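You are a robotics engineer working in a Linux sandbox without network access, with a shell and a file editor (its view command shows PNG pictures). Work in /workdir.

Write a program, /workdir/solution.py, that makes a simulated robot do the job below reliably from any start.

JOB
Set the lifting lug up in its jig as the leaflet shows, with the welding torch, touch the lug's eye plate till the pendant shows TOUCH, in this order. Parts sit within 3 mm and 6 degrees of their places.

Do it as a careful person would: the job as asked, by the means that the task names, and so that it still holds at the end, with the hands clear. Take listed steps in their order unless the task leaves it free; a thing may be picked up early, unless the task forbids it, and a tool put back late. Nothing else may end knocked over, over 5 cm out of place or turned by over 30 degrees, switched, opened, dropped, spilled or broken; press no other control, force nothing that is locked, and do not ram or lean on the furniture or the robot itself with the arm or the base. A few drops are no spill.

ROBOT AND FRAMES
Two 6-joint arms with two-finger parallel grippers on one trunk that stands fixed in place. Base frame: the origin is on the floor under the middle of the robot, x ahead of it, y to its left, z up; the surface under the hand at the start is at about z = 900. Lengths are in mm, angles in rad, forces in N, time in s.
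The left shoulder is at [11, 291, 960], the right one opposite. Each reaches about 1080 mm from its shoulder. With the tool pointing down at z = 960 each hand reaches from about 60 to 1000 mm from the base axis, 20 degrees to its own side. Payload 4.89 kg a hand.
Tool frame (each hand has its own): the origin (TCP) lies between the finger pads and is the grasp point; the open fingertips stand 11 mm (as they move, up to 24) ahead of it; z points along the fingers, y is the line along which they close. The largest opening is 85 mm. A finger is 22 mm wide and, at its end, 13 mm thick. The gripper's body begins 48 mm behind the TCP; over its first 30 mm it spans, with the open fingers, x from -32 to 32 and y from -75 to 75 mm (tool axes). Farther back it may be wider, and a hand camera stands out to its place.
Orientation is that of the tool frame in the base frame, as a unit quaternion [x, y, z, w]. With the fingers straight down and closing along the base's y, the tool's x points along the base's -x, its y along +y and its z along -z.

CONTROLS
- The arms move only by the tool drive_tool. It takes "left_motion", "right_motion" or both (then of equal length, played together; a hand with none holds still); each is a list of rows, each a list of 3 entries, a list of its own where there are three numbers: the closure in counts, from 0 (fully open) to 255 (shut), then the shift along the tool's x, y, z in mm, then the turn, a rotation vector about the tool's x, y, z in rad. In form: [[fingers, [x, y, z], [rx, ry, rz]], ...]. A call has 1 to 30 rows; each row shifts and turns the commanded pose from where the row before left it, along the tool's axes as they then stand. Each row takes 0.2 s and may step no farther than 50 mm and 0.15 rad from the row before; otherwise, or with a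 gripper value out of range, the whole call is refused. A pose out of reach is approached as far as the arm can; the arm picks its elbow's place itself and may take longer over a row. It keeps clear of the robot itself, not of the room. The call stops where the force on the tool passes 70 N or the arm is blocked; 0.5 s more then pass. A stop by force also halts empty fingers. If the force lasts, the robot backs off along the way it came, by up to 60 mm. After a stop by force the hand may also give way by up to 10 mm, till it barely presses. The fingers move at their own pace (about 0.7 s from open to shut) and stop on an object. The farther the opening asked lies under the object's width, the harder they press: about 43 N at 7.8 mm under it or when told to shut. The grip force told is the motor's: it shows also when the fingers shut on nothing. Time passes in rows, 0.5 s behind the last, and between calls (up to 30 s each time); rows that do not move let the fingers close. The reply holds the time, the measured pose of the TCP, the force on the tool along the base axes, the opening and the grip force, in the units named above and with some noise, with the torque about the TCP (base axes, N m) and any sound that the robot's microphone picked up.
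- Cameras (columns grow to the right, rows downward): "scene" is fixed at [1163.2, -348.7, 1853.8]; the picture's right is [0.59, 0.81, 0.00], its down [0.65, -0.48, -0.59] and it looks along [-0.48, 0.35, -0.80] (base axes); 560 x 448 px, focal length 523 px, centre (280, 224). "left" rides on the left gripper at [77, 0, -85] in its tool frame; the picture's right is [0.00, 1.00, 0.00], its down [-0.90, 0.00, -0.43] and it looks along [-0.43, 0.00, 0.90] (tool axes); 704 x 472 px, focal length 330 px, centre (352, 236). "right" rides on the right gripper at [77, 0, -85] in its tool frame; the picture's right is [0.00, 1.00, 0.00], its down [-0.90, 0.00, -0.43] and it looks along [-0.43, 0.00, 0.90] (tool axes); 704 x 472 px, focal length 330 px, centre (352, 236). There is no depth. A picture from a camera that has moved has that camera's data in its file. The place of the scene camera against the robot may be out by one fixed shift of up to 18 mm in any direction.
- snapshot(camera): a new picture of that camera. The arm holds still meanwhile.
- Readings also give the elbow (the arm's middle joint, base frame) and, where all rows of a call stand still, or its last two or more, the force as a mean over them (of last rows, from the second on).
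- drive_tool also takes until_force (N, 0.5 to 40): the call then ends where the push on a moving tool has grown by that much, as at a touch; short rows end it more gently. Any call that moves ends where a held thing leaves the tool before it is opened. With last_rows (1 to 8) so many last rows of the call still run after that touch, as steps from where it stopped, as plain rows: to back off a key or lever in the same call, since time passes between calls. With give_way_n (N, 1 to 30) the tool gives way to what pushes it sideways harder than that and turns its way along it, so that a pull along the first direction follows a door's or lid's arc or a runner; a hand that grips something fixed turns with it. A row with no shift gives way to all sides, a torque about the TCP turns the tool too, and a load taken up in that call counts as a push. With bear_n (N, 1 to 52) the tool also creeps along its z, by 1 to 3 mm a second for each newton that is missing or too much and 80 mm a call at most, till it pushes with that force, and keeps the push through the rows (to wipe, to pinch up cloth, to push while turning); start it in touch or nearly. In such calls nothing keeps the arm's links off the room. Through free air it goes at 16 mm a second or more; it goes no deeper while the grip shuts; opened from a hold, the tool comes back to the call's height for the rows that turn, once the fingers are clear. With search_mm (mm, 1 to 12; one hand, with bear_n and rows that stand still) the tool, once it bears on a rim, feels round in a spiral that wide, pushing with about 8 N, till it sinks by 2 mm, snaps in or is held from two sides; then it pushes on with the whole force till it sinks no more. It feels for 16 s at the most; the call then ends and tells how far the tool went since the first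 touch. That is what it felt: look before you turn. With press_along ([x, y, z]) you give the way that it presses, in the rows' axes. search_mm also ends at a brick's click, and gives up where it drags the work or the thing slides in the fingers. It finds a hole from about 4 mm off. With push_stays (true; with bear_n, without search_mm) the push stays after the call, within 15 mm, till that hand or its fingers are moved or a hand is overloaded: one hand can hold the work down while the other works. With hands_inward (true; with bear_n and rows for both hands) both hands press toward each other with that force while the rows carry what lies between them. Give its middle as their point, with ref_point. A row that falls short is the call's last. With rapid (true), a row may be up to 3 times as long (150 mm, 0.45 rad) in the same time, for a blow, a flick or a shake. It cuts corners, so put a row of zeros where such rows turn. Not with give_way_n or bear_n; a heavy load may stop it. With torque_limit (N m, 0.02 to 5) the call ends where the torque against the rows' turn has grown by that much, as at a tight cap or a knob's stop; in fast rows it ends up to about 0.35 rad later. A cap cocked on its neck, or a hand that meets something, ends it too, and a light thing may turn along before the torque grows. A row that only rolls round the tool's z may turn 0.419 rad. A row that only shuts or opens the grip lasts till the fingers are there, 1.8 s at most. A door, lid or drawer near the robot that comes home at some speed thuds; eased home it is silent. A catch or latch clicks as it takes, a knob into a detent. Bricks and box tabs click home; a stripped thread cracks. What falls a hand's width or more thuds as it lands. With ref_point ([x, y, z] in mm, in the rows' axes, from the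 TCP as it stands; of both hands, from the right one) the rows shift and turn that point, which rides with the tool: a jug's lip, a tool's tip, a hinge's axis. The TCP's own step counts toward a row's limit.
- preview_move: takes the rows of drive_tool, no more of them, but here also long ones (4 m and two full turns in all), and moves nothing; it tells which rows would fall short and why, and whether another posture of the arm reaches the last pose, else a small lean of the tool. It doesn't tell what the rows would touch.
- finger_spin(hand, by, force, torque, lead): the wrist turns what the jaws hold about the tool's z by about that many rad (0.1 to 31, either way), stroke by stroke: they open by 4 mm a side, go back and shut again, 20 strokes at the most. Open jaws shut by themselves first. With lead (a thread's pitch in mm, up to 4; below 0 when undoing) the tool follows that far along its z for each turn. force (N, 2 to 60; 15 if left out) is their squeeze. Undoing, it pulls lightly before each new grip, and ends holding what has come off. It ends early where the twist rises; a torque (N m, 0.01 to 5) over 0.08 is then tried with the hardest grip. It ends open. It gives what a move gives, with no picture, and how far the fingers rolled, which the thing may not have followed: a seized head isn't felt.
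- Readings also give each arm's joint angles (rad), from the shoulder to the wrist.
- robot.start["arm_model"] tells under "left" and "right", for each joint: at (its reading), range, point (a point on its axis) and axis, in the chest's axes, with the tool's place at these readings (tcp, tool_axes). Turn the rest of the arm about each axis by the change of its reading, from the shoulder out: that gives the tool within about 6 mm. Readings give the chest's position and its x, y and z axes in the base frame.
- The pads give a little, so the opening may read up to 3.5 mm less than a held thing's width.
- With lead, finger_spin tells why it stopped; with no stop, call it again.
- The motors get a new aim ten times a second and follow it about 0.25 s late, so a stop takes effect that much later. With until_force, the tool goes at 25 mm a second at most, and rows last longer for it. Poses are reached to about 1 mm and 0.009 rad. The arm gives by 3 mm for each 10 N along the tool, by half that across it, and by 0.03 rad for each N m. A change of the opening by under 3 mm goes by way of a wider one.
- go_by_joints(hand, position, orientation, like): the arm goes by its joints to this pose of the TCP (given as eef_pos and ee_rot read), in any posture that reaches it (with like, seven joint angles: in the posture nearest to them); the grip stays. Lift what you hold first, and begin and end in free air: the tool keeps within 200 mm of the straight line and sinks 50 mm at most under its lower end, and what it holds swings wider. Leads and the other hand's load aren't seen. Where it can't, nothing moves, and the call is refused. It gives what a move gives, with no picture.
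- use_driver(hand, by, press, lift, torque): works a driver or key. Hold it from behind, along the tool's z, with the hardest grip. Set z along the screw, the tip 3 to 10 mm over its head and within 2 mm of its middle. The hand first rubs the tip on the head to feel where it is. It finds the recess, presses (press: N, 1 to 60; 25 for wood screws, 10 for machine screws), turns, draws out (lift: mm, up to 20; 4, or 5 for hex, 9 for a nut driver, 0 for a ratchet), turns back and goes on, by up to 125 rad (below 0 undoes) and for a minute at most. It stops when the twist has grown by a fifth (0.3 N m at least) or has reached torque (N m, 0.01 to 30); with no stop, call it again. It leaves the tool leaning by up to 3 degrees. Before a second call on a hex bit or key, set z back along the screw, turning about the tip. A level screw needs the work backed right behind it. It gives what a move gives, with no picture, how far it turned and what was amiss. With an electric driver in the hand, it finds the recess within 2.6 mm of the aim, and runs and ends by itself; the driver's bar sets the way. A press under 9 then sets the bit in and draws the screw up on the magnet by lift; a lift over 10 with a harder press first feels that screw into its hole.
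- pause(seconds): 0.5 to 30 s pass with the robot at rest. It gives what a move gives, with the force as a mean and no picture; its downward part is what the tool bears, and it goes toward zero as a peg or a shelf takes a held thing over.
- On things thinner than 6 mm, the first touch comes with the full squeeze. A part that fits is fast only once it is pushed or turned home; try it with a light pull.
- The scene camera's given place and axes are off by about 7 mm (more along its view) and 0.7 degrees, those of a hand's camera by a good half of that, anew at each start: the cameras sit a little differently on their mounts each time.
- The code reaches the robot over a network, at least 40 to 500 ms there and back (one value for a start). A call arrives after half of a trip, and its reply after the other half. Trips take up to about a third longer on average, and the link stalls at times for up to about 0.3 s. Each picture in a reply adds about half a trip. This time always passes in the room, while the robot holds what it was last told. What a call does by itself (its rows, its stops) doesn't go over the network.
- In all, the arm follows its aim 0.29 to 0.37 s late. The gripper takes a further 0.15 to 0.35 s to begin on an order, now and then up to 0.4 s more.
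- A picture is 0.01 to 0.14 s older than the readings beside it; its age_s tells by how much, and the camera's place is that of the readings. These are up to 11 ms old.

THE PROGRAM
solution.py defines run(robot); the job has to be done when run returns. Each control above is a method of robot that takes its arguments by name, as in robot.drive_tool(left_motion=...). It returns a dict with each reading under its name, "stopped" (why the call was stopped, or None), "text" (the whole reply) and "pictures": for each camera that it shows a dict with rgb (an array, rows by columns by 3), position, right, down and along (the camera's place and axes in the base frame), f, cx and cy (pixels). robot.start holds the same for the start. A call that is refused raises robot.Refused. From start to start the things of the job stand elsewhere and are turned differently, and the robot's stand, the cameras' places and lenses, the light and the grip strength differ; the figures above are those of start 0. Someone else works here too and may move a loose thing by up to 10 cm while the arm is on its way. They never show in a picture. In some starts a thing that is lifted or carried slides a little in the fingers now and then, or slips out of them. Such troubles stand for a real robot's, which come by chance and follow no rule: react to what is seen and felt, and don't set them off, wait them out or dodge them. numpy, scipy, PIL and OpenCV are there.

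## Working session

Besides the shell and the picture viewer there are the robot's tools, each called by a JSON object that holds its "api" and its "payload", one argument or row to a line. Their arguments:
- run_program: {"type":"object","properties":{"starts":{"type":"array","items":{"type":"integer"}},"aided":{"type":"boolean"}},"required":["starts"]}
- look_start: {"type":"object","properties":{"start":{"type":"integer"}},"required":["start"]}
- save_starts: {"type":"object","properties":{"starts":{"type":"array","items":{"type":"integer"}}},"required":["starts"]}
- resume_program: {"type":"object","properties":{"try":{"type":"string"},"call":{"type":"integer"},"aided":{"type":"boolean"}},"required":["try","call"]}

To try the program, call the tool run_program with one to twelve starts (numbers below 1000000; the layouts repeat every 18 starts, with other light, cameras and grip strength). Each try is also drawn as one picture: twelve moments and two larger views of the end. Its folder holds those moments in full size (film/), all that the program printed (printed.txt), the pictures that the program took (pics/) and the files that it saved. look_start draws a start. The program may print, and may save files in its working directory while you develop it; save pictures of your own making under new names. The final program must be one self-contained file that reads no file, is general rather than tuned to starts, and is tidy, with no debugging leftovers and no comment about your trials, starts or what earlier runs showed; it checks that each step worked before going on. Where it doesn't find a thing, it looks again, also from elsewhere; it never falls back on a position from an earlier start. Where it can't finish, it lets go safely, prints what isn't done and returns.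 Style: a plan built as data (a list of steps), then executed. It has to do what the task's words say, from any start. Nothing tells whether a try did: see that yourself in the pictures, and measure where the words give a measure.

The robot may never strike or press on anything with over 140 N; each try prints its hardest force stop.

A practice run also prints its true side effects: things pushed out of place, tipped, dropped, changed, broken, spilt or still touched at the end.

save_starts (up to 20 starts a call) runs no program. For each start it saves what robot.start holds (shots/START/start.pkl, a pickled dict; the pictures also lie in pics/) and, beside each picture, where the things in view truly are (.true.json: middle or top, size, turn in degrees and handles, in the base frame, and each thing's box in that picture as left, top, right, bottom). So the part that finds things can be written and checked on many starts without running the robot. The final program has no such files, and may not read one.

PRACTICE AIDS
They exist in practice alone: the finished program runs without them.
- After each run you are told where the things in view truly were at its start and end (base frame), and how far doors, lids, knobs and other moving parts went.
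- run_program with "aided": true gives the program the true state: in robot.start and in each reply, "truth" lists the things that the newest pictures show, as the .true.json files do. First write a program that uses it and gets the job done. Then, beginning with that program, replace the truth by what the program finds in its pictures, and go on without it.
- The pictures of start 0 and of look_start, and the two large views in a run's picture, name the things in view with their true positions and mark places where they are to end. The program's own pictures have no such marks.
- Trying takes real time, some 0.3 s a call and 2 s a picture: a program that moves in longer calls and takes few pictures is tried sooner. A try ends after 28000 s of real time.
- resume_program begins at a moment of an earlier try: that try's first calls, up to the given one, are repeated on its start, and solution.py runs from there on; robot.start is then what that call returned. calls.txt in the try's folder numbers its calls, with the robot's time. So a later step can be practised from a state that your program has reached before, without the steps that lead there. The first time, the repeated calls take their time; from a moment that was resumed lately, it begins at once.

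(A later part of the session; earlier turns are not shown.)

View /tmp/o.png

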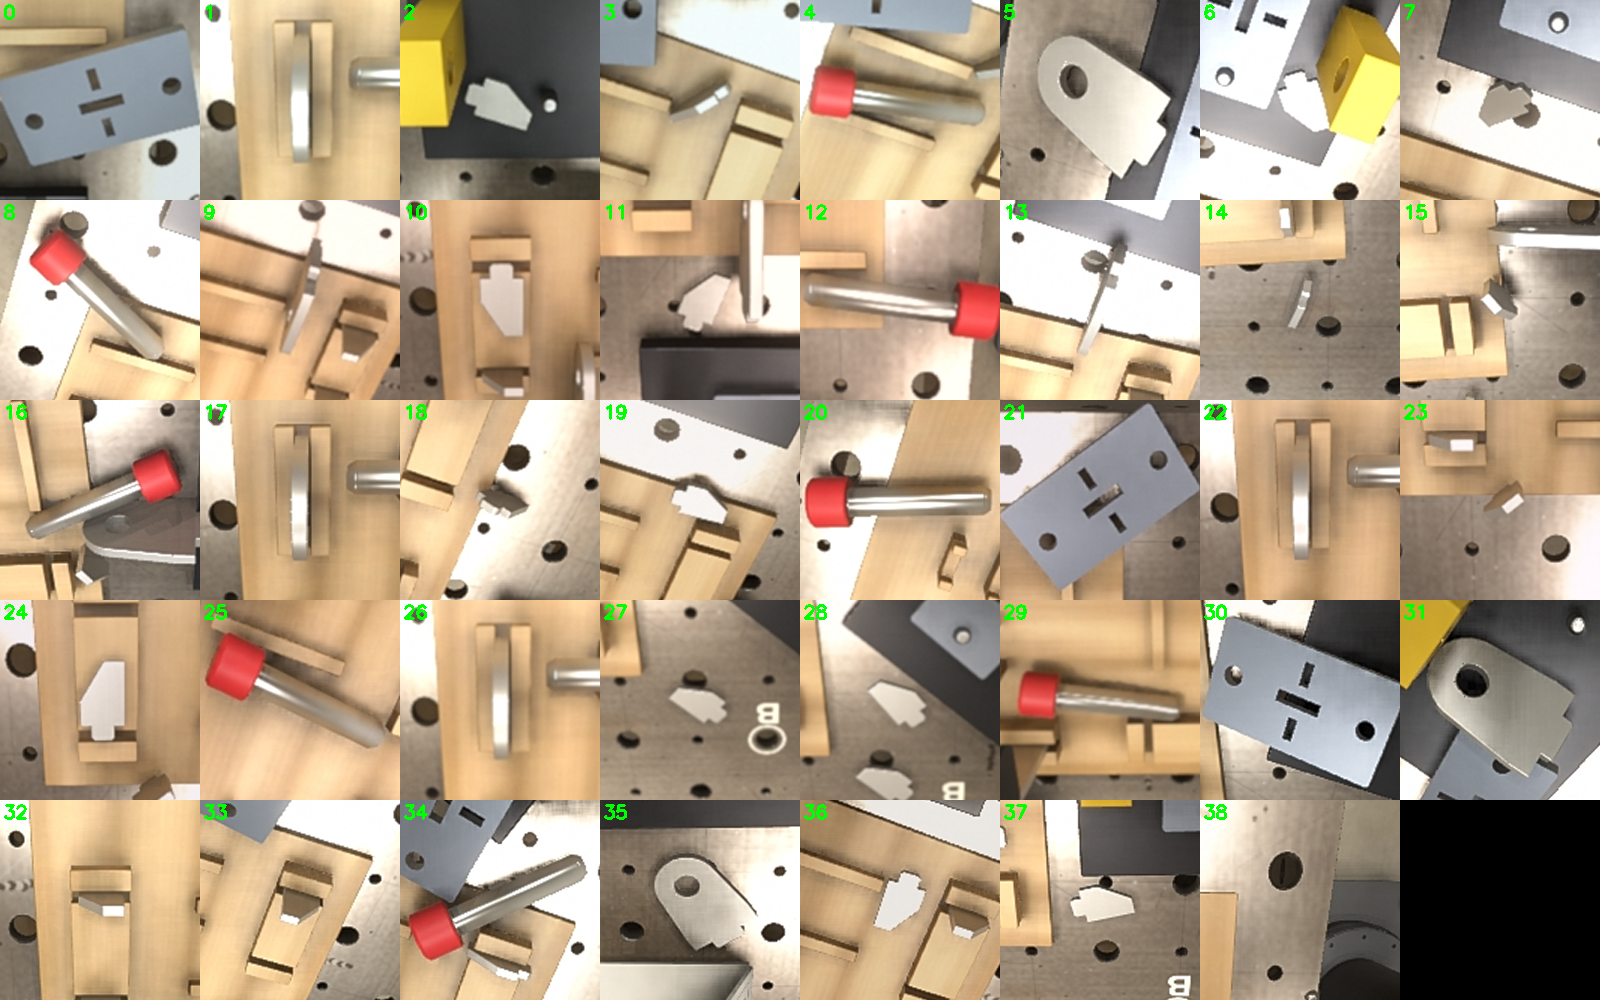

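```bash
cd /workdir; ls; ls dev; wc -l dev/p*.py; cat dev/build.sh; cat dev/p1_geo.py
```

```text
dev
pics
runs
shots
solution.py
start0
arm.py
build.sh
cal0.py
cal1.py
dbg.py
drops.py
ds.py
ed.py
exp_handover.py
holds.py
lib0.py
lib1.py
meas.py
mk.sh
mock.py
mont.py
p1_geo.py
p2_vision.py
p3_motion.py
p4_cell.py
p5_steps.py
p6_torch.py
p7_plan.py
resume.sh
rv.py
vt.py
x18.npy
x5.npy
x6.npy
x_drops.py
  240 dev/p1_geo.py
  282 dev/p2_vision.py
  212 dev/p3_motion.py
  194 dev/p4_cell.py
  230 dev/p5_steps.py
  207 dev/p6_torch.py
   35 dev/p7_plan.py
 1400 total
#!/bin/bash
# build.sh [final]: joins the parts into solution.py, with the debug wrapper unless "final"
cd /workdir; cat dev/p[1-7]_*.py > solution.py
[ "$1" = final ] || cat dev/dbg.py $1 >> solution.py
python3 -m py_compile solution.py && rm -rf __pycache__
"""Sets a lifting lug up in its jig and touches its eye plate with the welding torch.

Things are found by fitting edge models to the hand cameras' pictures; the cameras are
calibrated on the holes of the bench. Lengths are in mm, angles in degrees, forces in N.
A pose is a 4 x 4 matrix in the base frame.
"""
import itertools
from collections import Counter, namedtuple
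from functools import lru_cache

import cv2
import numpy as np
from numpy.linalg import inv, norm
from scipy.optimize import least_squares
from scipy.spatial import ConvexHull
from scipy.spatial.transform import Rotation


class Failed(Exception):
    """A step did not work out."""


# ---------------------------------------------------------------- geometry

def pose(x=0.0, y=0.0, z=0.0, yaw=0.0, pitch=0.0, roll=0.0):
    T = np.eye(4)
    T[:3, :3] = Rotation.from_euler("ZYX", [yaw, pitch, roll], degrees=True).as_matrix()
    T[:3, 3] = x, y, z
    return T


def twist(v):
    """The pose of a shift and a rotation vector (rad)."""
    T = np.eye(4)
    T[:3, :3] = Rotation.from_rotvec(v[3:]).as_matrix()
    T[:3, 3] = v[:3]
    return T


def untwist(T):
    return np.r_[T[:3, 3], Rotation.from_matrix(T[:3, :3]).as_rotvec()]


def put(T, points):
    return np.asarray(points, float) @ T[:3, :3].T + T[:3, 3]


def placed(T, point):
    """T's attitude at another point."""
    T = T.copy()
    T[:3, 3] = point
    return T


def shifted(T, by):
    return placed(T, T[:3, 3] + by)


def between(A, B, share):
    return A @ twist(untwist(inv(A) @ B) * share)


def apart(A, B):
    """Distance and angle between two poses."""
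    v = untwist(inv(A) @ B)
    return norm(v[:3]), np.degrees(norm(v[3:]))


def heading(v):
    return np.degrees(np.arctan2(v[1], v[0]))


def unit(v):
    return v / (norm(v, axis=-1, keepdims=True) + 1e-12)


def box(xs, ys, zs):
    return np.array(list(itertools.product(xs, ys, zs)), float)


def circle(r, x=0.0, y=0.0, n=20, start=0, end=360):
    a = np.radians(np.linspace(start, end, n, endpoint=end - start < 360))
    return np.c_[x + r * np.cos(a), y + r * np.sin(a)]


def rectangle(length, width, x=0.0, y=0.0):
    return np.array([[1, 1], [-1, 1], [-1, -1], [1, -1]]) * [length / 2, width / 2] + [x, y]


def prism(outline, axis, *levels):
    """A flat outline set at each of these levels along an axis."""
    return np.vstack([np.insert(np.array(outline, float), axis, v, axis=1) for v in levels])


def rod(a, b, ra, rb=None):
    """A cylinder or cone from a to b."""
    a, b = np.array(a, float), np.array(b, float)
    across = np.linalg.svd((b - a)[None])[2][1:]
    ring = circle(1.0, n=24) @ across
    return np.vstack([a + ra * ring, b + (rb or ra) * ring])


class Shape:
    """Convex solids with openings, kept as face planes and as points along the edges.

    An opening is an outline, the axis that it goes through and its two levels on that axis.
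    Of rounded solids only the flanks are looked for, of hidden ones nothing.
    """

    def __init__(self, solids, openings=(), rounded=(), hidden=(), step=3.0):
        self.hulls, self.corners, edges = [], [], []
        for k, points in enumerate([*solids, *rounded, *hidden]):
            hull = ConvexHull(points)
            self.hulls.append(np.unique(hull.equations.round(6), axis=0))
            self.corners.append(points[hull.vertices])
            normals = hull.equations[:, :3]
            for i, (face, neighbours) in enumerate(zip(hull.simplices, hull.neighbors)):
                for corner, j in enumerate(neighbours):
                    bend = normals[i] @ normals[j]
                    if j > i and bend < 0.9999:
                        shown = k < len(solids) + (bend > 0.8) * len(rounded)
                        edges.append((*points[np.delete(face, corner)], normals[i], normals[j], shown))
        for outline, axis, levels in openings:
            for side, level in zip((-1, 1), levels):
                rim, out = prism(outline, axis, level), side * np.eye(3)[axis]
                edges += [(a, b, out, 0 * out, True) for a, b in zip(rim, np.roll(rim, 1, 0))]
        rows = []
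        for a, b, n1, n2, shown in edges:
            length = norm(b - a)
            n = int(np.ceil(length / step))
            rows += [np.r_[a + (b - a) * (i + 0.5) / n, (b - a) / length, n1, n2, shown * length / n]
                     for i in range(n)]
        self.points, self.along, self.n1, self.n2, length = np.split(np.array(rows), [3, 6, 9, 12], 1)
        self.length = length[:, 0]
        self.sharp = (self.n1 * self.n2).sum(1) < 0.8
        self.skin = np.vstack([self.points, *self.corners])
        self.middle = (self.skin.min(0) + self.skin.max(0)) / 2
        self.radius = norm(self.skin - self.middle, axis=1).max()

    def distance(self, points):
        """How far each point is outside the shape (at least)."""
        return np.min([(points @ h[:, :3].T + h[:, 3]).max(1) for h in self.hulls], axis=0)

    def hides(self, points, eye):
        """Which of the points the shape hides from the eye."""
        rays = unit(eye - points)
        reach = norm(eye - points, axis=1)
        hit = np.zeros(len(points), bool)
        for h in self.hulls:
            rate = rays @ h[:, :3].T + 1e-9
            t = -(points @ h[:, :3].T + h[:, 3]) / rate
            enter = np.where(rate < 0, t, 0.0).max(1).clip(0)
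            leave = np.where(rate > 0, t, np.inf).min(1)
            hit |= np.minimum(leave, reach) - enter > 0.3
        return hit


def clearance(bodies, obstacles, enough=30.0):
    """The smallest gap between two lists of (shape, pose)."""
    gap = enough
    for (a, A), (b, B) in itertools.product(bodies, obstacles):
        if norm(put(A, a.middle) - put(B, b.middle)) - a.radius - b.radius < gap:
            for p, q, T in ((a, b, inv(B) @ A), (b, a, inv(A) @ B)):
                points = put(T, p.skin)
                near = ((points > q.skin.min(0) - gap) & (points < q.skin.max(0) + gap)).all(1)
                if near.any():
                    gap = min(gap, q.distance(points[near]).min())
    return gap


# ---------------------------------------------------------------- the things

BENCH = 900.0
HOLE_PITCH = 50.8
UP = np.array([0.0, 0.0, 1.0])

JIG = Shape([box((-80, 80), (-65, 65), (2, 15.3)), box((-18, 18), (36, 56), (15.3, 92.3))]
            + [np.vstack([rod((x, -10, 15.3), (x, -10, 25), 5), rod((x, -10, 25), (x, -10, 30), 3.3)])
               for x in (-38, 38)], [(circle(8.3, 0, 72.5), 1, (36, 56))])
PAD = Shape([box((-50, 50), (-28, 28), (-4, 4))],
            [(o, 2, (-4, 4)) for o in (circle(5.2, -38), circle(5.2, 38), rectangle(24.4, 6.6),
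                                       rectangle(5.4, 12.4, 0, -15), rectangle(5.4, 12.4, 0, 15))])
# The upright plates have their origin in the middle of the shoulder, the pin under its head.
EYE = Shape([prism([(-26, 0), (26, 0), *circle(22, 0, 48, 13, 0, 180)], 1, -3, 3),
             box((-12, 12), (-3, 3), (-7.6, 0))], [(circle(8.3, 0, 48), 1, (-3, 3))], step=2)
GUSSET = Shape([prism([(-11.5, 0), (11.5, 0), (11.5, 12), (-1.5, 30), (-11.5, 30)], 1, -2.5, 2.5),
                box((-6, 6), (-2.5, 2.5), (-7.6, 0))], step=1.5)
PIN = Shape([np.vstack([rod((-21.8, 0, 0), (-19.8, 0, 0), 12, 14), rod((-19.8, 0, 0), (0, 0, 0), 14)]),
             np.vstack([rod((0, 0, 0), (74, 0, 0), 8), rod((74, 0, 0), (78, 0, 0), 8, 5.6)])])
BOARD = Shape([box((-130, 130), (-85, 85), (0, 8))]
              + [box((x - 4, x + 4), (-75, -5), (8, 16)) for x in (-95, -45)]
              + [box((23, 87), ys, (8, 26)) for ys in ((34, 44.3), (51.7, 62))]
              + [box(xs, (32, 64), (8, 22)) for xs in ((-111.5, -101.2), (-94.8, -41.2), (-34.8, -24.5))],
              hidden=[box((50, 80), (y - 4, y + 4), (8, 29)) for y in (-35, -4)], step=4)
PENDANT = Shape([box((-77, 77), (-60, 60), (0, 60))], [(rectangle(60, 17, -4, 6), 2, (0, 67))],
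                hidden=[rod((54, 42, 60), (54, 42, 88), 17)], step=4)
LEAFLET = Shape([prism([(-96, 0), (-93, 0), (56, 263), (53, 265)], 0, -210, 210),
                 box((-210, 210), (-93, 94), (0, 3))]
                + [prism([(-91, 3), (85, 3), (21, 202)], 0, x - 1.5, x + 1.5) for x in (-125, 125)], step=6)
ANGLE = Shape([box((-110, 94), (-79, -3), (0, 9.5)),
               prism([*circle(29, 91, 29, 7, -90, 90), *circle(29, -91, 29, 7, 90, 270)], 1, -3, 3)],
              hidden=[box((-46, -28), (3, 92), (0, 87)), rod((-125, -53, 0), (-125, -53, 43), 13)], step=5)


def along_nozzle(s):
    return np.array([-175.6, 22.7, 0.0]) + s * unit(np.array([-1.0, 1.0, 0.0]))


# The torch lies along x from its handle, with the neck bent toward y.
WIRE_TIP = along_nozzle(82.3)
TORCH = Shape([np.vstack([rod(along_nozzle(18), along_nozzle(53), 11.7), rod(along_nozzle(53), along_nozzle(73), 11.7, 8.3)]),
               rod(along_nozzle(9), along_nozzle(18), 12.4)],
              rounded=[rod((-85, 0, 0), (52, 0, 0), 17.3, 18.3), rod((52, 0, 0), (70, 0, 0), 18.3, 13),
                       rod((70, 0, 0), (130, 0, 0), 13, 11), rod((-85, 0, 0), (-103, 0, 0), 11.7),
                       rod((-103, 0, 0), (-142, 0, 0), 8), rod((-142, 0, 0), (-157, 5, 0), 8),
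                       rod((-157, 5, 0), along_nozzle(0), 8), rod(along_nozzle(0), along_nozzle(9), 12.4)],
              hidden=[box((-75, -20), (15, 29), (-7, 7))])
NOZZLE = Shape([rod(along_nozzle(0), WIRE_TIP, 12, 8)])
DISPLAY = Shape([box((-34, 26), (-2.5, 14.5), (66, 67))])
TABLE = Shape([box((250, 1300), (-700, 900), (-40, 0))], step=2000)


def finger_reach(width):
    """How far the fingertips stand ahead of the TCP at this opening."""
    return np.sqrt(57.15 ** 2 - (width / 2 - 5) ** 2) - 32.1


@lru_cache(None)
def gripper(width):
    tip, y = finger_reach(width), width / 2
    side = [prism([(y, tip), (y + 7, tip), (y + 13, tip - 7), (y + 13, tip - 38), (y, tip - 38)], 0, -11, 11),
            prism([(y + 6, tip - 38), (y + 30, tip - 38), (75, -36), (75, -95), (y + 6, tip - 58)], 0, -14, 14),
            prism([(y - 1, tip - 47), (y + 12, tip - 41), (y + 14, tip - 52), (20, -70), (5, -65)], 0, -20, 20),
            box((-17, 17), (55, 75), (-95, -36))]
    body = [np.vstack([box((-14, 14), (-38, 38), (-48,)), box((-39, 39), (-44, 44), (-100, -150))]),
            box((-57, -32), (-19, 19), (-130, -85))]
    return Shape(side + [s * [1, -1, 1] for s in side] + body, step=5)


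CAMERA_BODY = Shape([box((36, 100), (-24, 24), (-117, -81))], step=5)
```

```bash
cd /workdir; cat dev/p2_vision.py
```

```text
# ---------------------------------------------------------------- seeing

# How far an edge is looked for in the rounds of a fit (pixels), by how well the thing's place is known.
NEAR = (4, 3, 2, 2, 1.5)
MIDDLING = (6, *NEAR)
FAR = (10, 8, *MIDDLING)


class View:
    """A picture with its camera; mount is the camera's correction, shared by its pictures."""

    def __init__(self, picture, mount, hiders):
        self.rgb = np.ascontiguousarray(picture["rgb"], np.uint8)
        self.f = picture["f"]
        self.centre = np.array([picture["cx"], picture["cy"]]) - 0.5
        self.size = np.array(self.rgb.shape[1::-1])
        self.given = np.eye(4)
        axes = np.array([picture[k] for k in ("right", "down", "along")], float).T
        self.given[:3] = np.c_[Rotation.from_matrix(axes).as_matrix(), picture["position"]]
        self.mount, self.hiders = mount, hiders
        self.soft = cv2.GaussianBlur(self.rgb.astype(np.float32) + 30, (0, 0), 0.7)

    def camera(self):
        return self.given @ twist(self.mount)

    def project(self, points):
        q = put(inv(self.camera()), points)
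        return q[..., :2] / np.maximum(q[..., 2:], 1.0) * self.f + self.centre

    def ray(self, pixels):
        flat = (np.asarray(pixels, float) - self.centre) / self.f
        return np.insert(flat, 2, 1.0, axis=-1) @ self.camera()[:3, :3].T

    def on_level(self, pixels, z):
        eye, rays = self.camera()[:3, 3], self.ray(pixels)
        return eye + rays * (z - eye[2]) / np.minimum(rays[..., 2:], -1e-3)

    def inside(self, pixels, margin=3):
        return ((pixels > margin) & (pixels < self.size - 1 - margin)).all(-1)

    def sees(self, points, others=()):
        eye, seen = self.camera()[:3, 3], self.inside(self.project(points))
        for shape, T in [*self.hiders, *others]:
            if seen.any():
                seen[seen] = ~shape.hides(put(inv(T), points[seen]), put(inv(T), eye))
        return seen

    def edges(self, shape, T, others=()):
        """The shape's visible edge points, their pixels, normals and lengths in the picture."""
        to_eye = put(inv(T), self.camera()[:3, 3]) - shape.points
        front1, front2 = (shape.n1 * to_eye).sum(1) > 0, (shape.n2 * to_eye).sum(1) > 0
        shown = ((front1 != front2) | (shape.sharp & front1)) & (shape.length > 0)
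        shown[shown] = self.sees(put(T, shape.points[shown]), [(shape, T), *others])
        points = shape.points[shown]
        pixels = self.project(put(T, points))
        along = self.project(put(T, points + shape.along[shown])) - pixels
        return points, pixels, unit(along[:, ::-1] * [-1, 1]), norm(along, axis=1) * shape.length[shown]

    def grain(self, blur):
        """The direction of the picture's edges, as a field of doubled angles."""
        gx, gy = (cv2.Sobel(self.soft, -1, *d, scale=1 / 8) / self.soft for d in ((1, 0), (0, 1)))
        xx, yy, xy = (gx * gx).mean(2), (gy * gy).mean(2), (gx * gy).mean(2)
        field = np.dstack([xx - yy, 2 * xy]) / (xx + yy + 0.025 ** 2)[..., None]
        field = cv2.GaussianBlur(field, (0, 0), blur)
        field[[0, -1]] = field[:, [0, -1]] = 0
        return field

    def scale(self, point):
        """Pixels to a mm at this point."""
        return self.f / norm(point - self.camera()[:3, 3])

    def pattern(self, shape, T, others=(), count=90):
        """Evenly spread points of the shape's visible edges, and weights to match them with the grain."""
        points, _, normals, length = self.edges(shape, T, others)
        if len(points) < 12:
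            return shape.points[:1], np.zeros(2)
        pick = np.searchsorted(length.cumsum(), (np.arange(count) + 0.5) / count * length.sum())
        nx, ny = normals[pick].T
        return points[pick], np.c_[nx * nx - ny * ny, 2 * nx * ny].ravel() * np.sqrt(length.sum())

    def coloured(self, colour):
        """The pixels of this colour, measured against the picture's usual colour."""
        rgb = self.soft - 29
        lit = rgb[abs(rgb.mean(2) - 140) < 80]
        cast = np.median(lit / lit.mean(1, keepdims=True), axis=0)
        hue, saturation, value = cv2.split(cv2.cvtColor(rgb / cast, cv2.COLOR_RGB2HSV))
        low, high = colour.hue
        mask = ((hue - low) % 360 <= high - low) & (saturation >= colour.vivid) & (value > colour.bright)
        return cv2.morphologyEx(np.uint8(mask), cv2.MORPH_OPEN, np.ones((5, 5)))


def sample(image, pixels):
    flat = pixels.reshape(-1, 2).astype(np.float32)
    rows = np.resize(flat, (len(flat) // 1024 + 1, 1024, 2))
    values = cv2.remap(image, rows, None, cv2.INTER_LINEAR, borderMode=cv2.BORDER_REPLICATE)
    return values.reshape(-1, *image.shape[2:])[:len(flat)].reshape(*pixels.shape[:-1], *image.shape[2:])


def nearest_edges(view, pixels, normals, reach):
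    """How far along each normal the likeliest edge lies (pixels), and how clear it is (0 to 1)."""
    t = np.arange(-reach - 1, reach + 1.1, 0.5)
    line = pixels[:, None] + t[:, None] * normals[:, None]
    aside = normals[:, None, ::-1] * [-0.7, 0.7]
    profile = (sample(view.soft, line + aside) + sample(view.soft, line - aside)) / 2
    slope = norm(profile[:, 2:] - profile[:, :-2], axis=2) / norm(profile.mean(1), axis=1)[:, None]
    before, here, after, t = slope[:, :-2], slope[:, 1:-1], slope[:, 2:], t[2:-2]
    clear = here ** 2 / (here ** 2 + 0.025 ** 2) * ((here >= before) & (here > after))
    best = np.arange(len(pixels)), (clear * here ** 0.3 * np.exp(-0.5 * (t / reach) ** 2)).argmax(1)
    fine = (after - before)[best] / np.maximum((2 * here - before - after)[best], 1e-6) / 4
    return t[best[1]] + fine.clip(-0.3, 0.3), clear[best]


def fit(shape, T, views, slack, others=(), reaches=MIDDLING):
    """Moves the shape onto the pictures' edges; slack is how far it may be off along and about
    its axes. Gives the pose and the share of its edges that were found."""
    start, score = T, 0.0
    slack = np.r_[slack[:3], np.radians(slack[3:])] + 1e-5
    nudges = np.diag([0.1] * 3 + [1e-3] * 3)
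    for reach in reaches:
        rows = []
        for view in views:
            points, pixels, normals, length = view.edges(shape, T, others)
            if len(points):
                moved = [((view.project(put(T @ twist(n), points)) - pixels) * normals).sum(1) / n.sum()
                         for n in nudges]
                rows.append(np.column_stack([*moved, *nearest_edges(view, pixels, normals, reach), length]))
        if not rows:
            return T, 0.0
        rows = np.vstack(rows)
        J, (off, clear, length) = rows[:, :6], rows[:, 6:].T
        step, gone = np.zeros(6), untwist(inv(start) @ T)
        for scale in np.linspace(reach, reach / 3, 5):
            w = clear * length / 8 / (1 + ((off - J @ step) / scale) ** 2) ** 2
            step = np.linalg.solve((J.T * w) @ J + np.diag(slack ** -2), J.T @ (w * off) - gone / slack ** 2)
        T = T @ twist(step)
        score = (clear * np.exp(-0.5 * (off - J @ step) ** 2)) @ length / (length.sum() + 20)
    return T, score


def best_fit(shape, guesses, views, slack, others=(), reaches=MIDDLING):
    return max((fit(shape, T, views, slack, others, reaches) for T in guesses), key=lambda f: f[1])


def search(shape, view, places, attitudes, step, keep=5):
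    """The poses, of all these places and attitudes, that lie best on the picture's edges."""
    camera, found = view.camera(), []
    field = view.grain(0.4 * step * view.scale(places.mean(0)))
    cells = np.unique((places[:, :2] - places[:, :2].min(0)) // 180, axis=0, return_inverse=True)[1].ravel()
    for cell, attitude in itertools.product(range(cells.max() + 1), attitudes):
        group = places[cells == cell]
        points, weights = view.pattern(shape, shifted(attitude, group.mean(0)))
        x, y, z = (np.float32(put(inv(camera), group).T)[..., None]
                   + np.float32(put(attitude, points) @ camera[:3, :3]).T[:, None])
        u, v = (np.float32(q / z.clip(1) * view.f + c) for q, c in zip((x, y), view.centre))
        scores = cv2.remap(field, u, v, cv2.INTER_LINEAR).reshape(len(group), -1) @ weights
        found.append((scores.max(), shifted(attitude, group[scores.argmax()])))
    best = []
    for _, T in sorted(found, key=lambda f: -f[0]):
        if len(best) < keep and all(np.hypot(*apart(T, other)) > 15 for other in best):
            best.append(T)
    return best


def hunt(shape, T, views, about, spread, others=(), tries=8000):
    """The poses that lie best on the pictures' edges, of ever more narrowly sampled shifts and turns of T.
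    These are along and about the axes of the pose about."""
    rng, best = np.random.default_rng(0), np.zeros((1, 6))
    spread = np.r_[spread[:3], np.radians(spread[3:])]
    patterns = [view.pattern(shape, T, others) for view in views]
    for narrow, blur in ((1, 2.0), (0.4, 1.2), (0.2, 0.8), (0.1, 0.5)):
        moves = np.resize(best, (tries, 6)) + rng.normal(size=(tries, 6)) * spread * narrow
        turned, scores = Rotation.from_rotvec(-moves[:, 3:]).as_matrix(), 0
        for view, (points, weights) in zip(views, patterns):
            scale = view.scale(np.median(put(T, points), axis=0))
            pixels = view.project(put(about, put(inv(about) @ T, points) @ turned + moves[:, None, :3]))
            scores += sample(view.grain(blur * scale), pixels).reshape(tries, -1) @ weights * np.sqrt(scale)
        best = moves[np.argsort(-scores)[:int(80 * narrow)]]
    return [about @ twist(v) @ inv(about) @ T for v in best[::3]]


def bench_holes(view):
    """The pixels of the middles of the round holes in the bench."""
    grey = view.soft.mean(2)
    corner = view.on_level(view.centre, BENCH) - [330, 330, 0]
    ground = corner + 1.5 * np.dstack([*np.mgrid[:440, :440], np.zeros((440, 440))])
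    flat = np.log(sample(grey, view.project(ground)))
    spokes, t = prism(circle(1.0, n=24), 2, 0.0), np.linspace(-3, 3, 25)
    solve = np.linalg.pinv(np.c_[spokes[:, :2], np.ones(24)])
    r, holes = 1.5 * np.hypot(*np.mgrid[-9:10, -9:10]), []
    for radius in (4.1, 8.5):
        disc, ring = (np.float32(m / m.sum()) for m in (r < radius - 0.5, abs(r - radius - 3.5) < 1.5))
        rim = cv2.filter2D(flat, -1, ring)
        spread = np.sqrt(abs(cv2.filter2D(flat * flat, -1, ring) - rim * rim))
        dark = rim - cv2.filter2D(flat, -1, disc) - 3 * spread
        middles = ground[(dark == cv2.dilate(dark, np.ones((11, 11)))) & (dark > 0.12)]
        if not len(middles):
            continue
        for _ in range(3):
            pixels = view.project(middles[:, None, None] + spokes[:, None] * (radius + t)[:, None])
            rise = np.gradient(sample(grey, pixels), axis=2)
            w = (rise - 0.6 * rise.max(2, keepdims=True)).clip(0) + 1e-9
            edge = (w * t).sum(2) / w.sum(2)
            change = edge @ solve.T
            middles[:, :2] += change[:, :2]
        ragged = (edge - change[:, :2] @ spokes[:, :2].T).std(1)
        good = (ragged < 0.3) & (abs(change[:, 2]) < 1.2) & view.inside(pixels).all((1, 2))
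        holes += list(view.project(middles[good]))
    return np.reshape(holes, (-1, 2))


def calibrate(sightings, grid=None):
    """Corrects a camera's mount so that the holes in its pictures fall on one square grid.
    Gives the grid's pose, which is also fitted unless it is given."""
    sightings = [(view, holes) for view, holes in sightings if len(holes) > 3]
    if not sightings:
        raise Failed("the holes of the bench were not seen")
    mount, known = sightings[0][0].mount, grid is not None
    if not known:
        view, holes = max(sightings, key=lambda s: len(s[1]))
        points = view.on_level(holes, BENCH)
        phase = lambda yaw: np.exp(2j * np.pi * put(pose(yaw=-yaw), points)[:, :2] / HOLE_PITCH).mean(0)
        yaw = max(np.arange(-45, 45, 0.5), key=lambda a: abs(phase(a)).sum())
        grid = pose(yaw=yaw) @ pose(*np.angle(phase(yaw)) * HOLE_PITCH / 2 / np.pi, BENCH)
        grid = grid @ pose(*np.round(put(inv(grid), points.mean(0)) / HOLE_PITCH) * HOLE_PITCH)
    prior = np.array([8, 8, 8, 0.02, 0.02, 0.02] + ([1e-3] * 3 + [1e-6] if known else [30, 30, 1, 0.1]))
    x = np.r_[mount, 0, 0, 0, 0]
    moved = lambda v: grid @ twist(np.r_[v[6:9], 0, 0, v[9]])

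    def misses(v):
        mount[:] = v[:6]
        return np.concatenate([(view.project(put(moved(v), n)) - holes).ravel()
                               for (view, holes), n in zip(sightings, nodes)] + [0.2 * v / prior])

    for scale in (3.0, 1.0, 0.4):
        nodes = [np.round(put(inv(moved(x)), view.on_level(holes, BENCH)) / HOLE_PITCH) * HOLE_PITCH
                 for view, holes in sightings]
        x = least_squares(misses, x, loss="cauchy", f_scale=scale, x_scale=prior).x
    if np.median(abs(misses(x))) > 0.8:
        raise Failed("the camera could not be calibrated on the bench")
    return moved(x)


def turns(step, span=360, **lean):
    return [pose(yaw=yaw, **lean) for yaw in np.arange(0, span, step)]


Colour = namedtuple("Colour", "hue vivid bright")
YELLOW, WOOD, GREEN = Colour((42, 66), 0.45, 60), Colour((22, 55), 0.1, 110), Colour((60, 100), 0.5, 50)
COPPER, BLUISH, PALE = Colour((15, 40), 0.4, 60), Colour((200, 235), 0.18, 70), Colour((0, 360), 0.0, 130)

# How to find a thing: a point of it with its colour and height over the bench, the attitudes and the
# spacing of the places that are tried, how far these may be off, and the score that is asked.
Kind = namedtuple("Kind", "shape point colour height attitudes step slack good")
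FLAT = (6, 6, 0.3, 0.05, 0.05, 6)
TIPPED = turns(8, 180) + turns(8, roll=27) + turns(8, pitch=18)
KINDS = {
    "jig": Kind(JIG, (0, 46, 92), YELLOW, 92, turns(5), 5, FLAT, 0.62),
    "board": Kind(BOARD, (0, 45, 8), WOOD, 8, turns(4), 6, FLAT, 0.5),
    "pendant": Kind(PENDANT, (-4, 6, 67), GREEN, 67, turns(5), 5, FLAT, 0.55),
    "torch": Kind(TORCH, (-208, 54, 0), COPPER, 17, turns(3), 4, (6, 6, 1, 3, 1, 6), 0.55),
    "leaflet": Kind(LEAFLET, (170, 40, 3), PALE, 3, turns(5), 12, (12, 12, 0.3, 0.05, 0.05, 4), 0.45),
    "steel angle": Kind(ANGLE, (0, -40, 9), BLUISH, 9, turns(5), 8, FLAT, 0.55),
    "pad": Kind(PAD, (22, 0, 4), BLUISH, 20, TIPPED, 4, (6, 6, 8, 15, 15, 6), 0.6),
}


def find(kind, views, level, others=(), near=None):
    """The best poses of a thing in these pictures, with their scores. It is searched for in the first."""
    view = views[0]
    mask = cv2.dilate(view.coloured(kind.colour), np.ones((7, 7)))
    places = view.on_level(np.argwhere(mask)[:, ::-1], level + kind.height)
    middle, radius = near or (view.camera()[:3, 3], 550)
    places = places[norm((places - middle)[:, :2], axis=1) < radius]
    if not len(places):
        return []
    places[:, :2] = np.round(places[:, :2] / kind.step) * kind.step
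    attitudes = [A @ pose(*np.negative(kind.point)) for A in kind.attitudes]
    guesses = search(kind.shape, view, np.unique(places.round(3), axis=0), attitudes, kind.step)
    reaches = (kind.step + 2, 5, *NEAR)
    return sorted((fit(kind.shape, T, views, kind.slack, others, reaches) for T in guesses), key=lambda f: -f[1])
```

```bash
cd /workdir; cat dev/p3_motion.py; cat dev/p4_cell.py
```

```text
# ---------------------------------------------------------------- moving

SHUT = 255
LENS = pose(77, 0, -85)


class Dropped(Failed):
    """The held thing has left the fingers."""


def pointing(point, yaw, lean=0.0, roll=0.0):
    """A tool pose with the fingers down, leaning toward the yaw's direction and rolled about it."""
    return pose(*point, yaw) @ pose(roll=-roll) @ pose(pitch=180 - lean)


def watching(point, distance, yaw, tilt):
    """The tool pose from which its camera sees the point above the fingers."""
    return pointing(point, yaw, tilt - 13) @ pose(pitch=-13) @ pose(z=-distance) @ pose(pitch=13) @ inv(LENS)


def back(T, distance):
    return T @ pose(z=-distance)


class Hand:
    """One arm with its gripper and camera."""

    def __init__(self, cell, side):
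        self.cell, self.side = cell, side
        self.mirror = np.array([1.0, 1.0 if side == "right" else -1.0, 1.0])
        self.closure = self.counts(self.width)
        self.load = None
        self.mount, self.sightings = np.zeros(6), []

    def reading(self, name):
        return self.cell.readings[f"{self.side}_{name}"]

    @property
    def pose(self):
        return twist(np.r_[self.reading("eef_pos"), Rotation.from_quat(self.reading("ee_rot")).as_rotvec()])

    @property
    def width(self):
        return self.reading("width")

    @property
    def force(self):
        return np.array(self.reading("contact_force"))

    @property
    def other(self):
        return self.cell.left if self is self.cell.right else self.cell.right

    @property
    def held(self):
        """Where the held thing is."""
        return self.pose @ self.load.pose

    def holding(self, T):
        """The tool pose that puts the held thing at T."""
        return T @ inv(self.load.pose)

    def note_hold(self, T):
        self.load = self.load._replace(pose=inv(self.pose) @ T)

    @staticmethod
    def counts(width):
        return int(np.clip(round(3 * (85 - width)), 0, SHUT))

    def posture(self, T):
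        """For a tool pose: balls (middle, radius) that fill the arm, its stretch and its wrist's angle."""
        x, y, z = (T[:3, :3] * self.mirror[:, None] * self.mirror).T
        base, wrist = np.array([60.0, -420.0, 960.0]), T[:3, 3] * self.mirror - 242 * z
        swing = heading(wrist - base) - np.degrees(np.arcsin(min(1, 134 / norm((wrist - base)[:2]))))
        out, side = pose(yaw=swing)[:3, :2].T
        link = unit(np.cross(z, side))
        forearm = wrist - 100 * link - 134 * side
        stretch = norm(forearm - base)
        rise = np.arctan2((forearm - base)[2], (forearm - base) @ out) + np.arccos(
            np.clip((stretch ** 2 + 425 ** 2 - 392 ** 2) / (850 * stretch), -1, 1))
        elbow = base + 425 * (np.cos(rise) * out + np.sin(rise) * UP)
        links = [(base + 138 * side, elbow + 138 * side, 58), (elbow, elbow + 150 * side, 62), (elbow, forearm, 46),
                 (forearm - 10 * side, forearm + 134 * side, 46), (wrist - 120 * link, wrist, 46),
                 (wrist - 25 * z, wrist + 110 * z, 44)]
        balls = np.vstack([np.c_[np.linspace(a, b, int(norm(b - a) / 30) + 2) * self.mirror,
                                 np.full(int(norm(b - a) / 30) + 2, r)] for a, b, r in links])
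        return balls, stretch, self.mirror[1] * np.degrees(np.arctan2(-link @ y, -link @ x))

    def reaches(self, T):
        _, stretch, angle = self.posture(T)
        return 220 < stretch < 803 and abs(angle) < 171

    def bulk(self, T):
        hand = np.array([[80, 0, -99, 30], [-44, 0, -108, 28], [0, 55, -50, 24], [0, -55, -50, 24],
                         [0, 55, -80, 24], [0, -55, -80, 24], [0, 0, -75, 38], [0, 0, -10, 28]], float)
        return np.vstack([self.posture(T)[0], np.c_[put(T, hand[:, :3]), hand[:, 3]]])

    def gap(self, T, obstacles, width=None, load=None, enough=30.0):
        """The room between the arm at this pose, with what it holds, and the obstacles."""
        bodies = [(gripper(round(self.width if width is None else width)), T), (CAMERA_BODY, T)]
        if load:
            bodies.append((load.shape, T @ load.pose))
        balls = self.posture(T)[0]
        arm = [(shape.distance(put(inv(P), balls[:, :3])) - balls[:, 3]).min() for shape, P in obstacles]
        return clearance(bodies, obstacles, min([enough, *arm]))

    def gap_to_other(self, T, other_at=None):
        a, b = self.bulk(T), self.other.bulk(self.other.pose if other_at is None else other_at)
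        return (norm(a[:, None, :3] - b[:, :3], axis=2) - a[:, 3:] - b[:, 3]).min()

    def leeway(self, T):
        """The room at this pose from the things on the bench, the other arm and what that holds."""
        carried = [(self.other.load.shape, self.other.held)] if self.other.load else []
        return min(self.gap(T, self.cell.things() + carried, load=self.load), self.gap_to_other(T) - 15)

    def line(self, A, B, step, turn):
        """Poses along a straight line; the tool turns the way that keeps the wrist in its range."""
        angles = np.unwrap([self.posture(between(A, B, s))[2] for s in np.linspace(0, 1, 7)], period=360)
        extra = 360 * round((angles[-1] - self.posture(B)[2]) / 360)
        at = lambda s: between(A, B, s) @ pose(yaw=extra * s)
        angle = max(apart(at(s), at(s + 0.1))[1] for s in np.arange(10) / 10) * 10
        n = int(max(apart(A, B)[0] / step, angle / turn)) + 1
        return [at(s) for s in np.linspace(0, 1, n + 1)]

    def drive(self, steps, **options):
        """Plays these shifts and turns; tells whether something stopped them."""
        rows = [[self.closure, v[:3].tolist(), v[3:].tolist()] for v in steps]
        for first in range(0, len(rows), 30):
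            reply = self.cell.call("drive_tool", **{self.side + "_motion": rows[first:first + 30]}, **options)
            if self.load and self.width < self.load.width - 3.5:
                self.cell.lost_at = self.held[:3, 3]
                self.open(self.load.width + 10)
                raise Dropped("the thing slipped out of the fingers")
            if reply["stopped"]:
                return True
        return False

    def rest(self, rows=3, **options):
        return self.drive(np.zeros((rows, 6)), **options)

    def press(self, direction, force, rows=10):
        """Pushes gently this way while giving way to all sides."""
        self.rest(rows, bear_n=force, give_way_n=1.5, press_along=(direction @ self.pose[:3, :3]).tolist())

    def move(self, *way, step=45.0, turn=7.5, **options):
        """Goes through these poses in straight lines; tells whether something stopped it."""
        poses = [self.pose]
        for T in way:
            poses += self.line(poses[-1], T, step, turn)[1:]
        steps = [untwist(inv(a) @ b) for a, b in zip(poses, poses[1:])]
        return self.drive(steps + [np.zeros(6)] * 2, **options)

    def go(self, *way, **options):
        """Moves through free air."""
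        if self.move(*way, **options) or apart(self.pose, way[-1])[0] > 20:
            raise Failed(f"the {self.side} arm did not get where it was sent")

    def settle(self, T, within=0.7):
        for _ in range(4):
            distance, angle = apart(self.pose, T)
            if distance < within and angle < 0.7 * within:
                break
            self.move(between(self.pose, T, 0.8))

    def route(self, T):
        """A free way to T, or None."""
        A = self.pose
        needed = min(15, self.leeway(A) - 1, self.leeway(T) - 1)
        raised = lambda P, z: shifted(P, UP * max(0, z - P[2, 3]))
        aside = pointing(self.mirror * [400, -250, 1250], 0)
        ways = [[raised(A, z), raised(T, z), T] for z in (0, 1050, 1110, 1200, 1300)]
        ways += [[raised(A, z), placed(A, aside[:3, 3]), placed(T, aside[:3, 3]), raised(T, z), T] for z in (1110, 1250)]
        for way in ways:
            poses = (P for a, b in zip([A, *way], way) for P in self.line(a, b, 20, 10)[1:])
            if all(self.posture(P)[1] < 808 and self.leeway(P) > needed for P in poses):
                return way
        return None

    def travel(self, T):
        way = self.route(T)
        if not way:
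            raise Failed(f"there is no free way for the {self.side} arm")
        self.go(*way, step=30 if self.load else 45)

    def open(self, width):
        self.load, self.closure = None, self.counts(width)
        if self.rest(4):
            self.rest(4)

    def shut(self):
        self.closure = SHUT
        self.rest(5)

    def grip(self, load):
        """Shuts on a thing; opens again and backs off if it is not between the fingers."""
        opening = self.width
        self.shut()
        if abs(self.width - load.width) > 3:
            self.open(opening)
            self.go(back(self.pose, 50))
            raise Failed(f"the {self.side} hand did not catch hold")
        self.load = load._replace(width=self.width)

    def look(self):
        picture = self.cell.call("snapshot", camera=self.side)["pictures"][self.side]
        hands = [(gripper(round(h.width)), h.pose) for h in (self.cell.right, self.cell.left)]
        view = View(picture, self.mount, hands)
        if len(self.sightings) < 12 and not self.load:
            self.sightings.append((view, bench_holes(view)))
        return view


# ---------------------------------------------------------------- the parts and how they are held

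# A grasp: the tool's pose in the part's frame, the part's width there, the opening, and a cost.
Grasp = namedtuple("Grasp", "pose width opening cost")
Load = namedtuple("Load", "shape pose width")
# A part: its grasps, its places on the board, its poses on the lug (whose frame is the pad's, with y toward
# the post), how far it may be off where it rests, how deep it goes in, and how wide of its seat it comes down.
Part = namedtuple("Part", "shape grasps rests seats slack depth berth", defaults=[0])


def grasp(tips, yaw, width, opening, cost, lean=0.0, roll=0.0):
    """The grasp that has the closed fingertips at this point."""
    return Grasp(back(pointing(tips, yaw, lean, roll), finger_reach(width)), width, opening, cost)


PAD_GRASPS = [grasp((end * x, aside, 4 - depth), 90 - 90 * end * side, 56, 66,
                    (37 - x) / 60 + (6.5 - depth) / 3 + abs(roll) / 8 + abs(aside) / 8 + (side < 0) * 0.8, roll=roll)
              for end, x, side, depth, roll, aside in itertools.product(
                  (1, -1), (37, 28, 15), (1, -1), (6.5, 5, 3.5), (0, 6, -6), (0, 2.5, -2.5))]
EYE_GRASPS = [grasp((0, 0, 44), yaw, 6, 25, 0) for yaw in (0, 180)]
GUSSET_GRASPS = [grasp((9.5, 0, 7), yaw, 5, 20, yaw / 360) for yaw in (0, 180)]
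PIN_GRASPS = [Grasp(back(pointing((x, 0, 0), yaw, lean), finger_reach(28) - 8), 28, 40,
                    (x + 13) / 30 + abs(lean) / 40 + yaw / 300)
              for x, yaw, lean in itertools.product((-13, -5), (0, 180), range(-40, 41, 10))]
PIN_ROLLS = (0, 20, -20, 30, -30, 40, -40)
GUSSET_RESTS = [pose(x, 48, 18, 90) for x in (-38, -98)]
UPRIGHT = (3, 0.5, 0.5, 2, 1, 1)
PARTS = {
    "pad": Part(PAD, PAD_GRASPS, [], [pose(), pose(yaw=180)], (0.5, 0.5, 1, 0.5, 0.5, 0.5), 15),
    "eye plate": Part(EYE, EYE_GRASPS, [pose(55, 48, 17.7)], [pose(z=4), pose(z=4, yaw=180)], UPRIGHT, 7.6),
    "inner gusset": Part(GUSSET, GUSSET_GRASPS, GUSSET_RESTS, [pose(0, 15, 4, 90)], UPRIGHT, 7.6, 4),
    "outer gusset": Part(GUSSET, GUSSET_GRASPS, GUSSET_RESTS, [pose(0, -15, 4, -90)], UPRIGHT, 7.6, 4),
    "pin": Part(PIN, PIN_GRASPS, [pose(64.5, -52, 30, 90)], [pose(0, -3, 52, 90)], (5, 1, 1, 0, 0.3, 1), 78),
}
SHAPES = {name: thing.shape for name, thing in (KINDS | PARTS).items()}
FURNITURE = ("leaflet", "pendant", "steel angle")
LUG_ON_JIG = pose(0, -10, 20)
IN_FINGERS = np.array([1, 0, 1, 0, 1, 0])
# Overviews of the bench: the point looked at, the tool's yaw and the camera's tilt.
OUTLOOKS = [((500, -120), 0, 0), ((800, -50), 20, 28), ((500, 230), 90, 30), ((600, -330), -40, 10),
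            ((620, 60), 45, 24), ((420, -150), -90, 15), ((860, 120), 40, 40)]


# ---------------------------------------------------------------- the work cell

class Cell:
    """The robot, and what it knows of the things on the bench."""

    def __init__(self, robot):
        self.robot, self.readings = robot, dict(robot.start)
        self.right, self.left = Hand(self, "right"), Hand(self, "left")
        self.grid = None
        self.poses, self.seated, self.reached = {}, [], set()
        self.doubted = {}
        self.lost_at = self.torch_home = self.handover = None

    def call(self, control, **arguments):
        reply = getattr(self.robot, control)(**arguments)
        self.readings.update(reply)
        return reply

    @property
    def level(self):
        return BENCH if self.grid is None else self.grid[2, 3]

    @property
    def lug(self):
        return self.poses["pad"] if self.seated else self.poses["jig"] @ LUG_ON_JIG

    def things(self, *but):
        return [(SHAPES[n], T) for n, T in self.poses.items() if n not in but] + [(TABLE, pose(z=self.level))]

    def room(self, T, width, *but):
        """The right arm's room at this pose; it keeps a wider berth round the furniture."""
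        furniture = [(SHAPES[n], self.poses[n]) for n in FURNITURE if n in self.poses]
        return min(self.right.gap(T, self.things(*but, *FURNITURE), width, enough=3),
                   self.right.gap(T, furniture, width, enough=9) - 6) if self.right.reaches(T) else -99

    def update(self, name, T):
        """Notes where a thing is; what stands on it goes along."""
        riders = {"jig": self.seated, "board": [n for n in PARTS if n not in self.seated and PARTS[n].rests]}
        if name in self.poses:
            for rider in riders.get(name, []):
                if rider in self.poses:
                    self.poses[rider] = T @ inv(self.poses[name]) @ self.poses[rider]
        self.poses[name] = T

    def overview(self, point, yaw, tilt):
        self.right.travel(watching((*point, self.level), 490, yaw, tilt))
        return self.right.look()

    def inspect(self, shape, T, but=(), distance=215, count=2):
        """Close pictures of a thing from different sides."""
        hand, points = self.right, put(T, shape.skin[::len(shape.skin) // 60 + 1])
        options, views = [], []
        for yaw, tilt, farther in itertools.product(range(-180, 180, 30), (18, 35, 50), (0, 70)):
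            W = watching(put(T, shape.middle), distance + farther, yaw, tilt)
            if hand.reaches(W) and hand.leeway(W) > 20:
                eye = (W @ LENS)[:3, 3]
                hidden = np.any([s.hides(put(inv(P), points), put(inv(P), eye)) for s, P in self.things(*but)], 0)
                turn = abs(hand.posture(W)[2] - hand.posture(hand.pose)[2])
                options.append((hidden.mean() + tilt / 150 + farther / 300 + turn / 900, unit(eye - points.mean(0)), W))
        while options and len(views) < count:
            _, side, W = min(options, key=lambda o: o[0])
            if hand.route(W):
                hand.travel(W)
                views.append(hand.look())
                options = [o for o in options if o[1] @ side < np.cos(np.radians(27))]
            options = [o for o in options if o[2] is not W]
        if not views:
            raise Failed("there is no place to look from")
        return views

    def guesses(self, name):
        """Where a thing may be: where it was, then wherever the overviews show something like it."""
        kind, outlooks = KINDS[name], OUTLOOKS
        if name in self.poses:
            yield self.poses[name]
            outlooks = sorted(OUTLOOKS, key=lambda o: norm(self.poses[name][:2, 3] - o[0]))
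        for outlook in outlooks:
            for T, score in find(kind, [self.overview(*outlook)], self.level)[:1]:
                if score > kind.good - 0.12:
                    yield T

    def locate(self, name):
        """Measures a thing from close by; gives the pictures."""
        kind = KINDS[name]
        for guess in self.guesses(name):
            self.update(name, guess)
            own = [name, *self.seated] if name == "jig" else [name]
            views = self.inspect(NOZZLE if name == "torch" else kind.shape, guess, own, 290 if name == "board" else 215)
            if len(self.right.sightings) < 12:
                self.grid = calibrate(self.right.sightings)
            T, score = fit(kind.shape, guess, views, kind.slack, self.things(name), FAR)
            if score > kind.good:
                self.update(name, T)
                return views
        raise Failed(f"the {name} was not found")

    def still_there(self, name, views, others=()):
        """Whether these pictures show a thing where it was; once found again at that place, it is trusted."""
        here = self.poses[name]
        T, score = fit(SHAPES[name], here, views, (2, 2, 0.3, 0.3, 0.3, 2), [*self.things(name), *others])
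        if score > 0.45 and np.hypot(*apart(T, here)) < 3:
            return True
        before = self.doubted.pop(name, None)
        if before is not None and np.hypot(*apart(before, here)) < 3:
            return True
        self.doubted[name] = here
        return False

    def check_lug(self, *new):
        """Measures the jig, and notes which parts sit in it as they should."""
        views = self.locate("jig")
        expected, self.seated = [name for name in PARTS if name in (*self.seated, *new)], []
        for name in expected:
            part, others = PARTS[name], self.things(name)
            seat = self.lug @ part.seats[0]
            way_out = np.array([-1, 0, 0]) if name == "pin" else UP
            T, score = fit(part.shape, seat, views, part.slack, others, NEAR)
            guesses = [seat @ pose(*way_out * d) for d in np.arange(3.8, min(part.depth, 30) + 1, 3.8)]
            proud, likelier = best_fit(part.shape, guesses, views, part.slack, others, NEAR)
            if likelier > score + (0.08 if name in new else 0.15):
                T, score = proud, likelier
            in_sight = sum(view.edges(part.shape, seat, others)[3].sum() for view in views)
            if in_sight < 90 and name not in new:
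                T, score = self.poses[name], 1.0
            if score < 0.5:
                del self.poses[name]
                continue
            self.poses[name] = T
            if apart(T, seat)[0] < 2.5 and apart(T, seat)[1] < 5:
                self.seated.append(name)

    def locate_part(self, name):
        part = PARTS[name]
        if not part.rests:
            self.locate(name)
            return
        if name in self.poses and apart(self.poses[name], self.lug @ part.seats[0])[0] < 35:
            return
        views = self.locate("board")
        for rest in part.rests:
            guess = self.poses["board"] @ rest
            T, score = fit(part.shape, guess, views, part.slack, self.things(*PARTS), NEAR)
            if score > 0.55:
                twins = [n for n in PARTS if n in self.poses and apart(self.poses[n], T)[0] < 8]
                for twin in twins:
                    del self.poses[twin]
                self.poses[name] = T
                return
        raise Failed(f"the {name} was not found")
```

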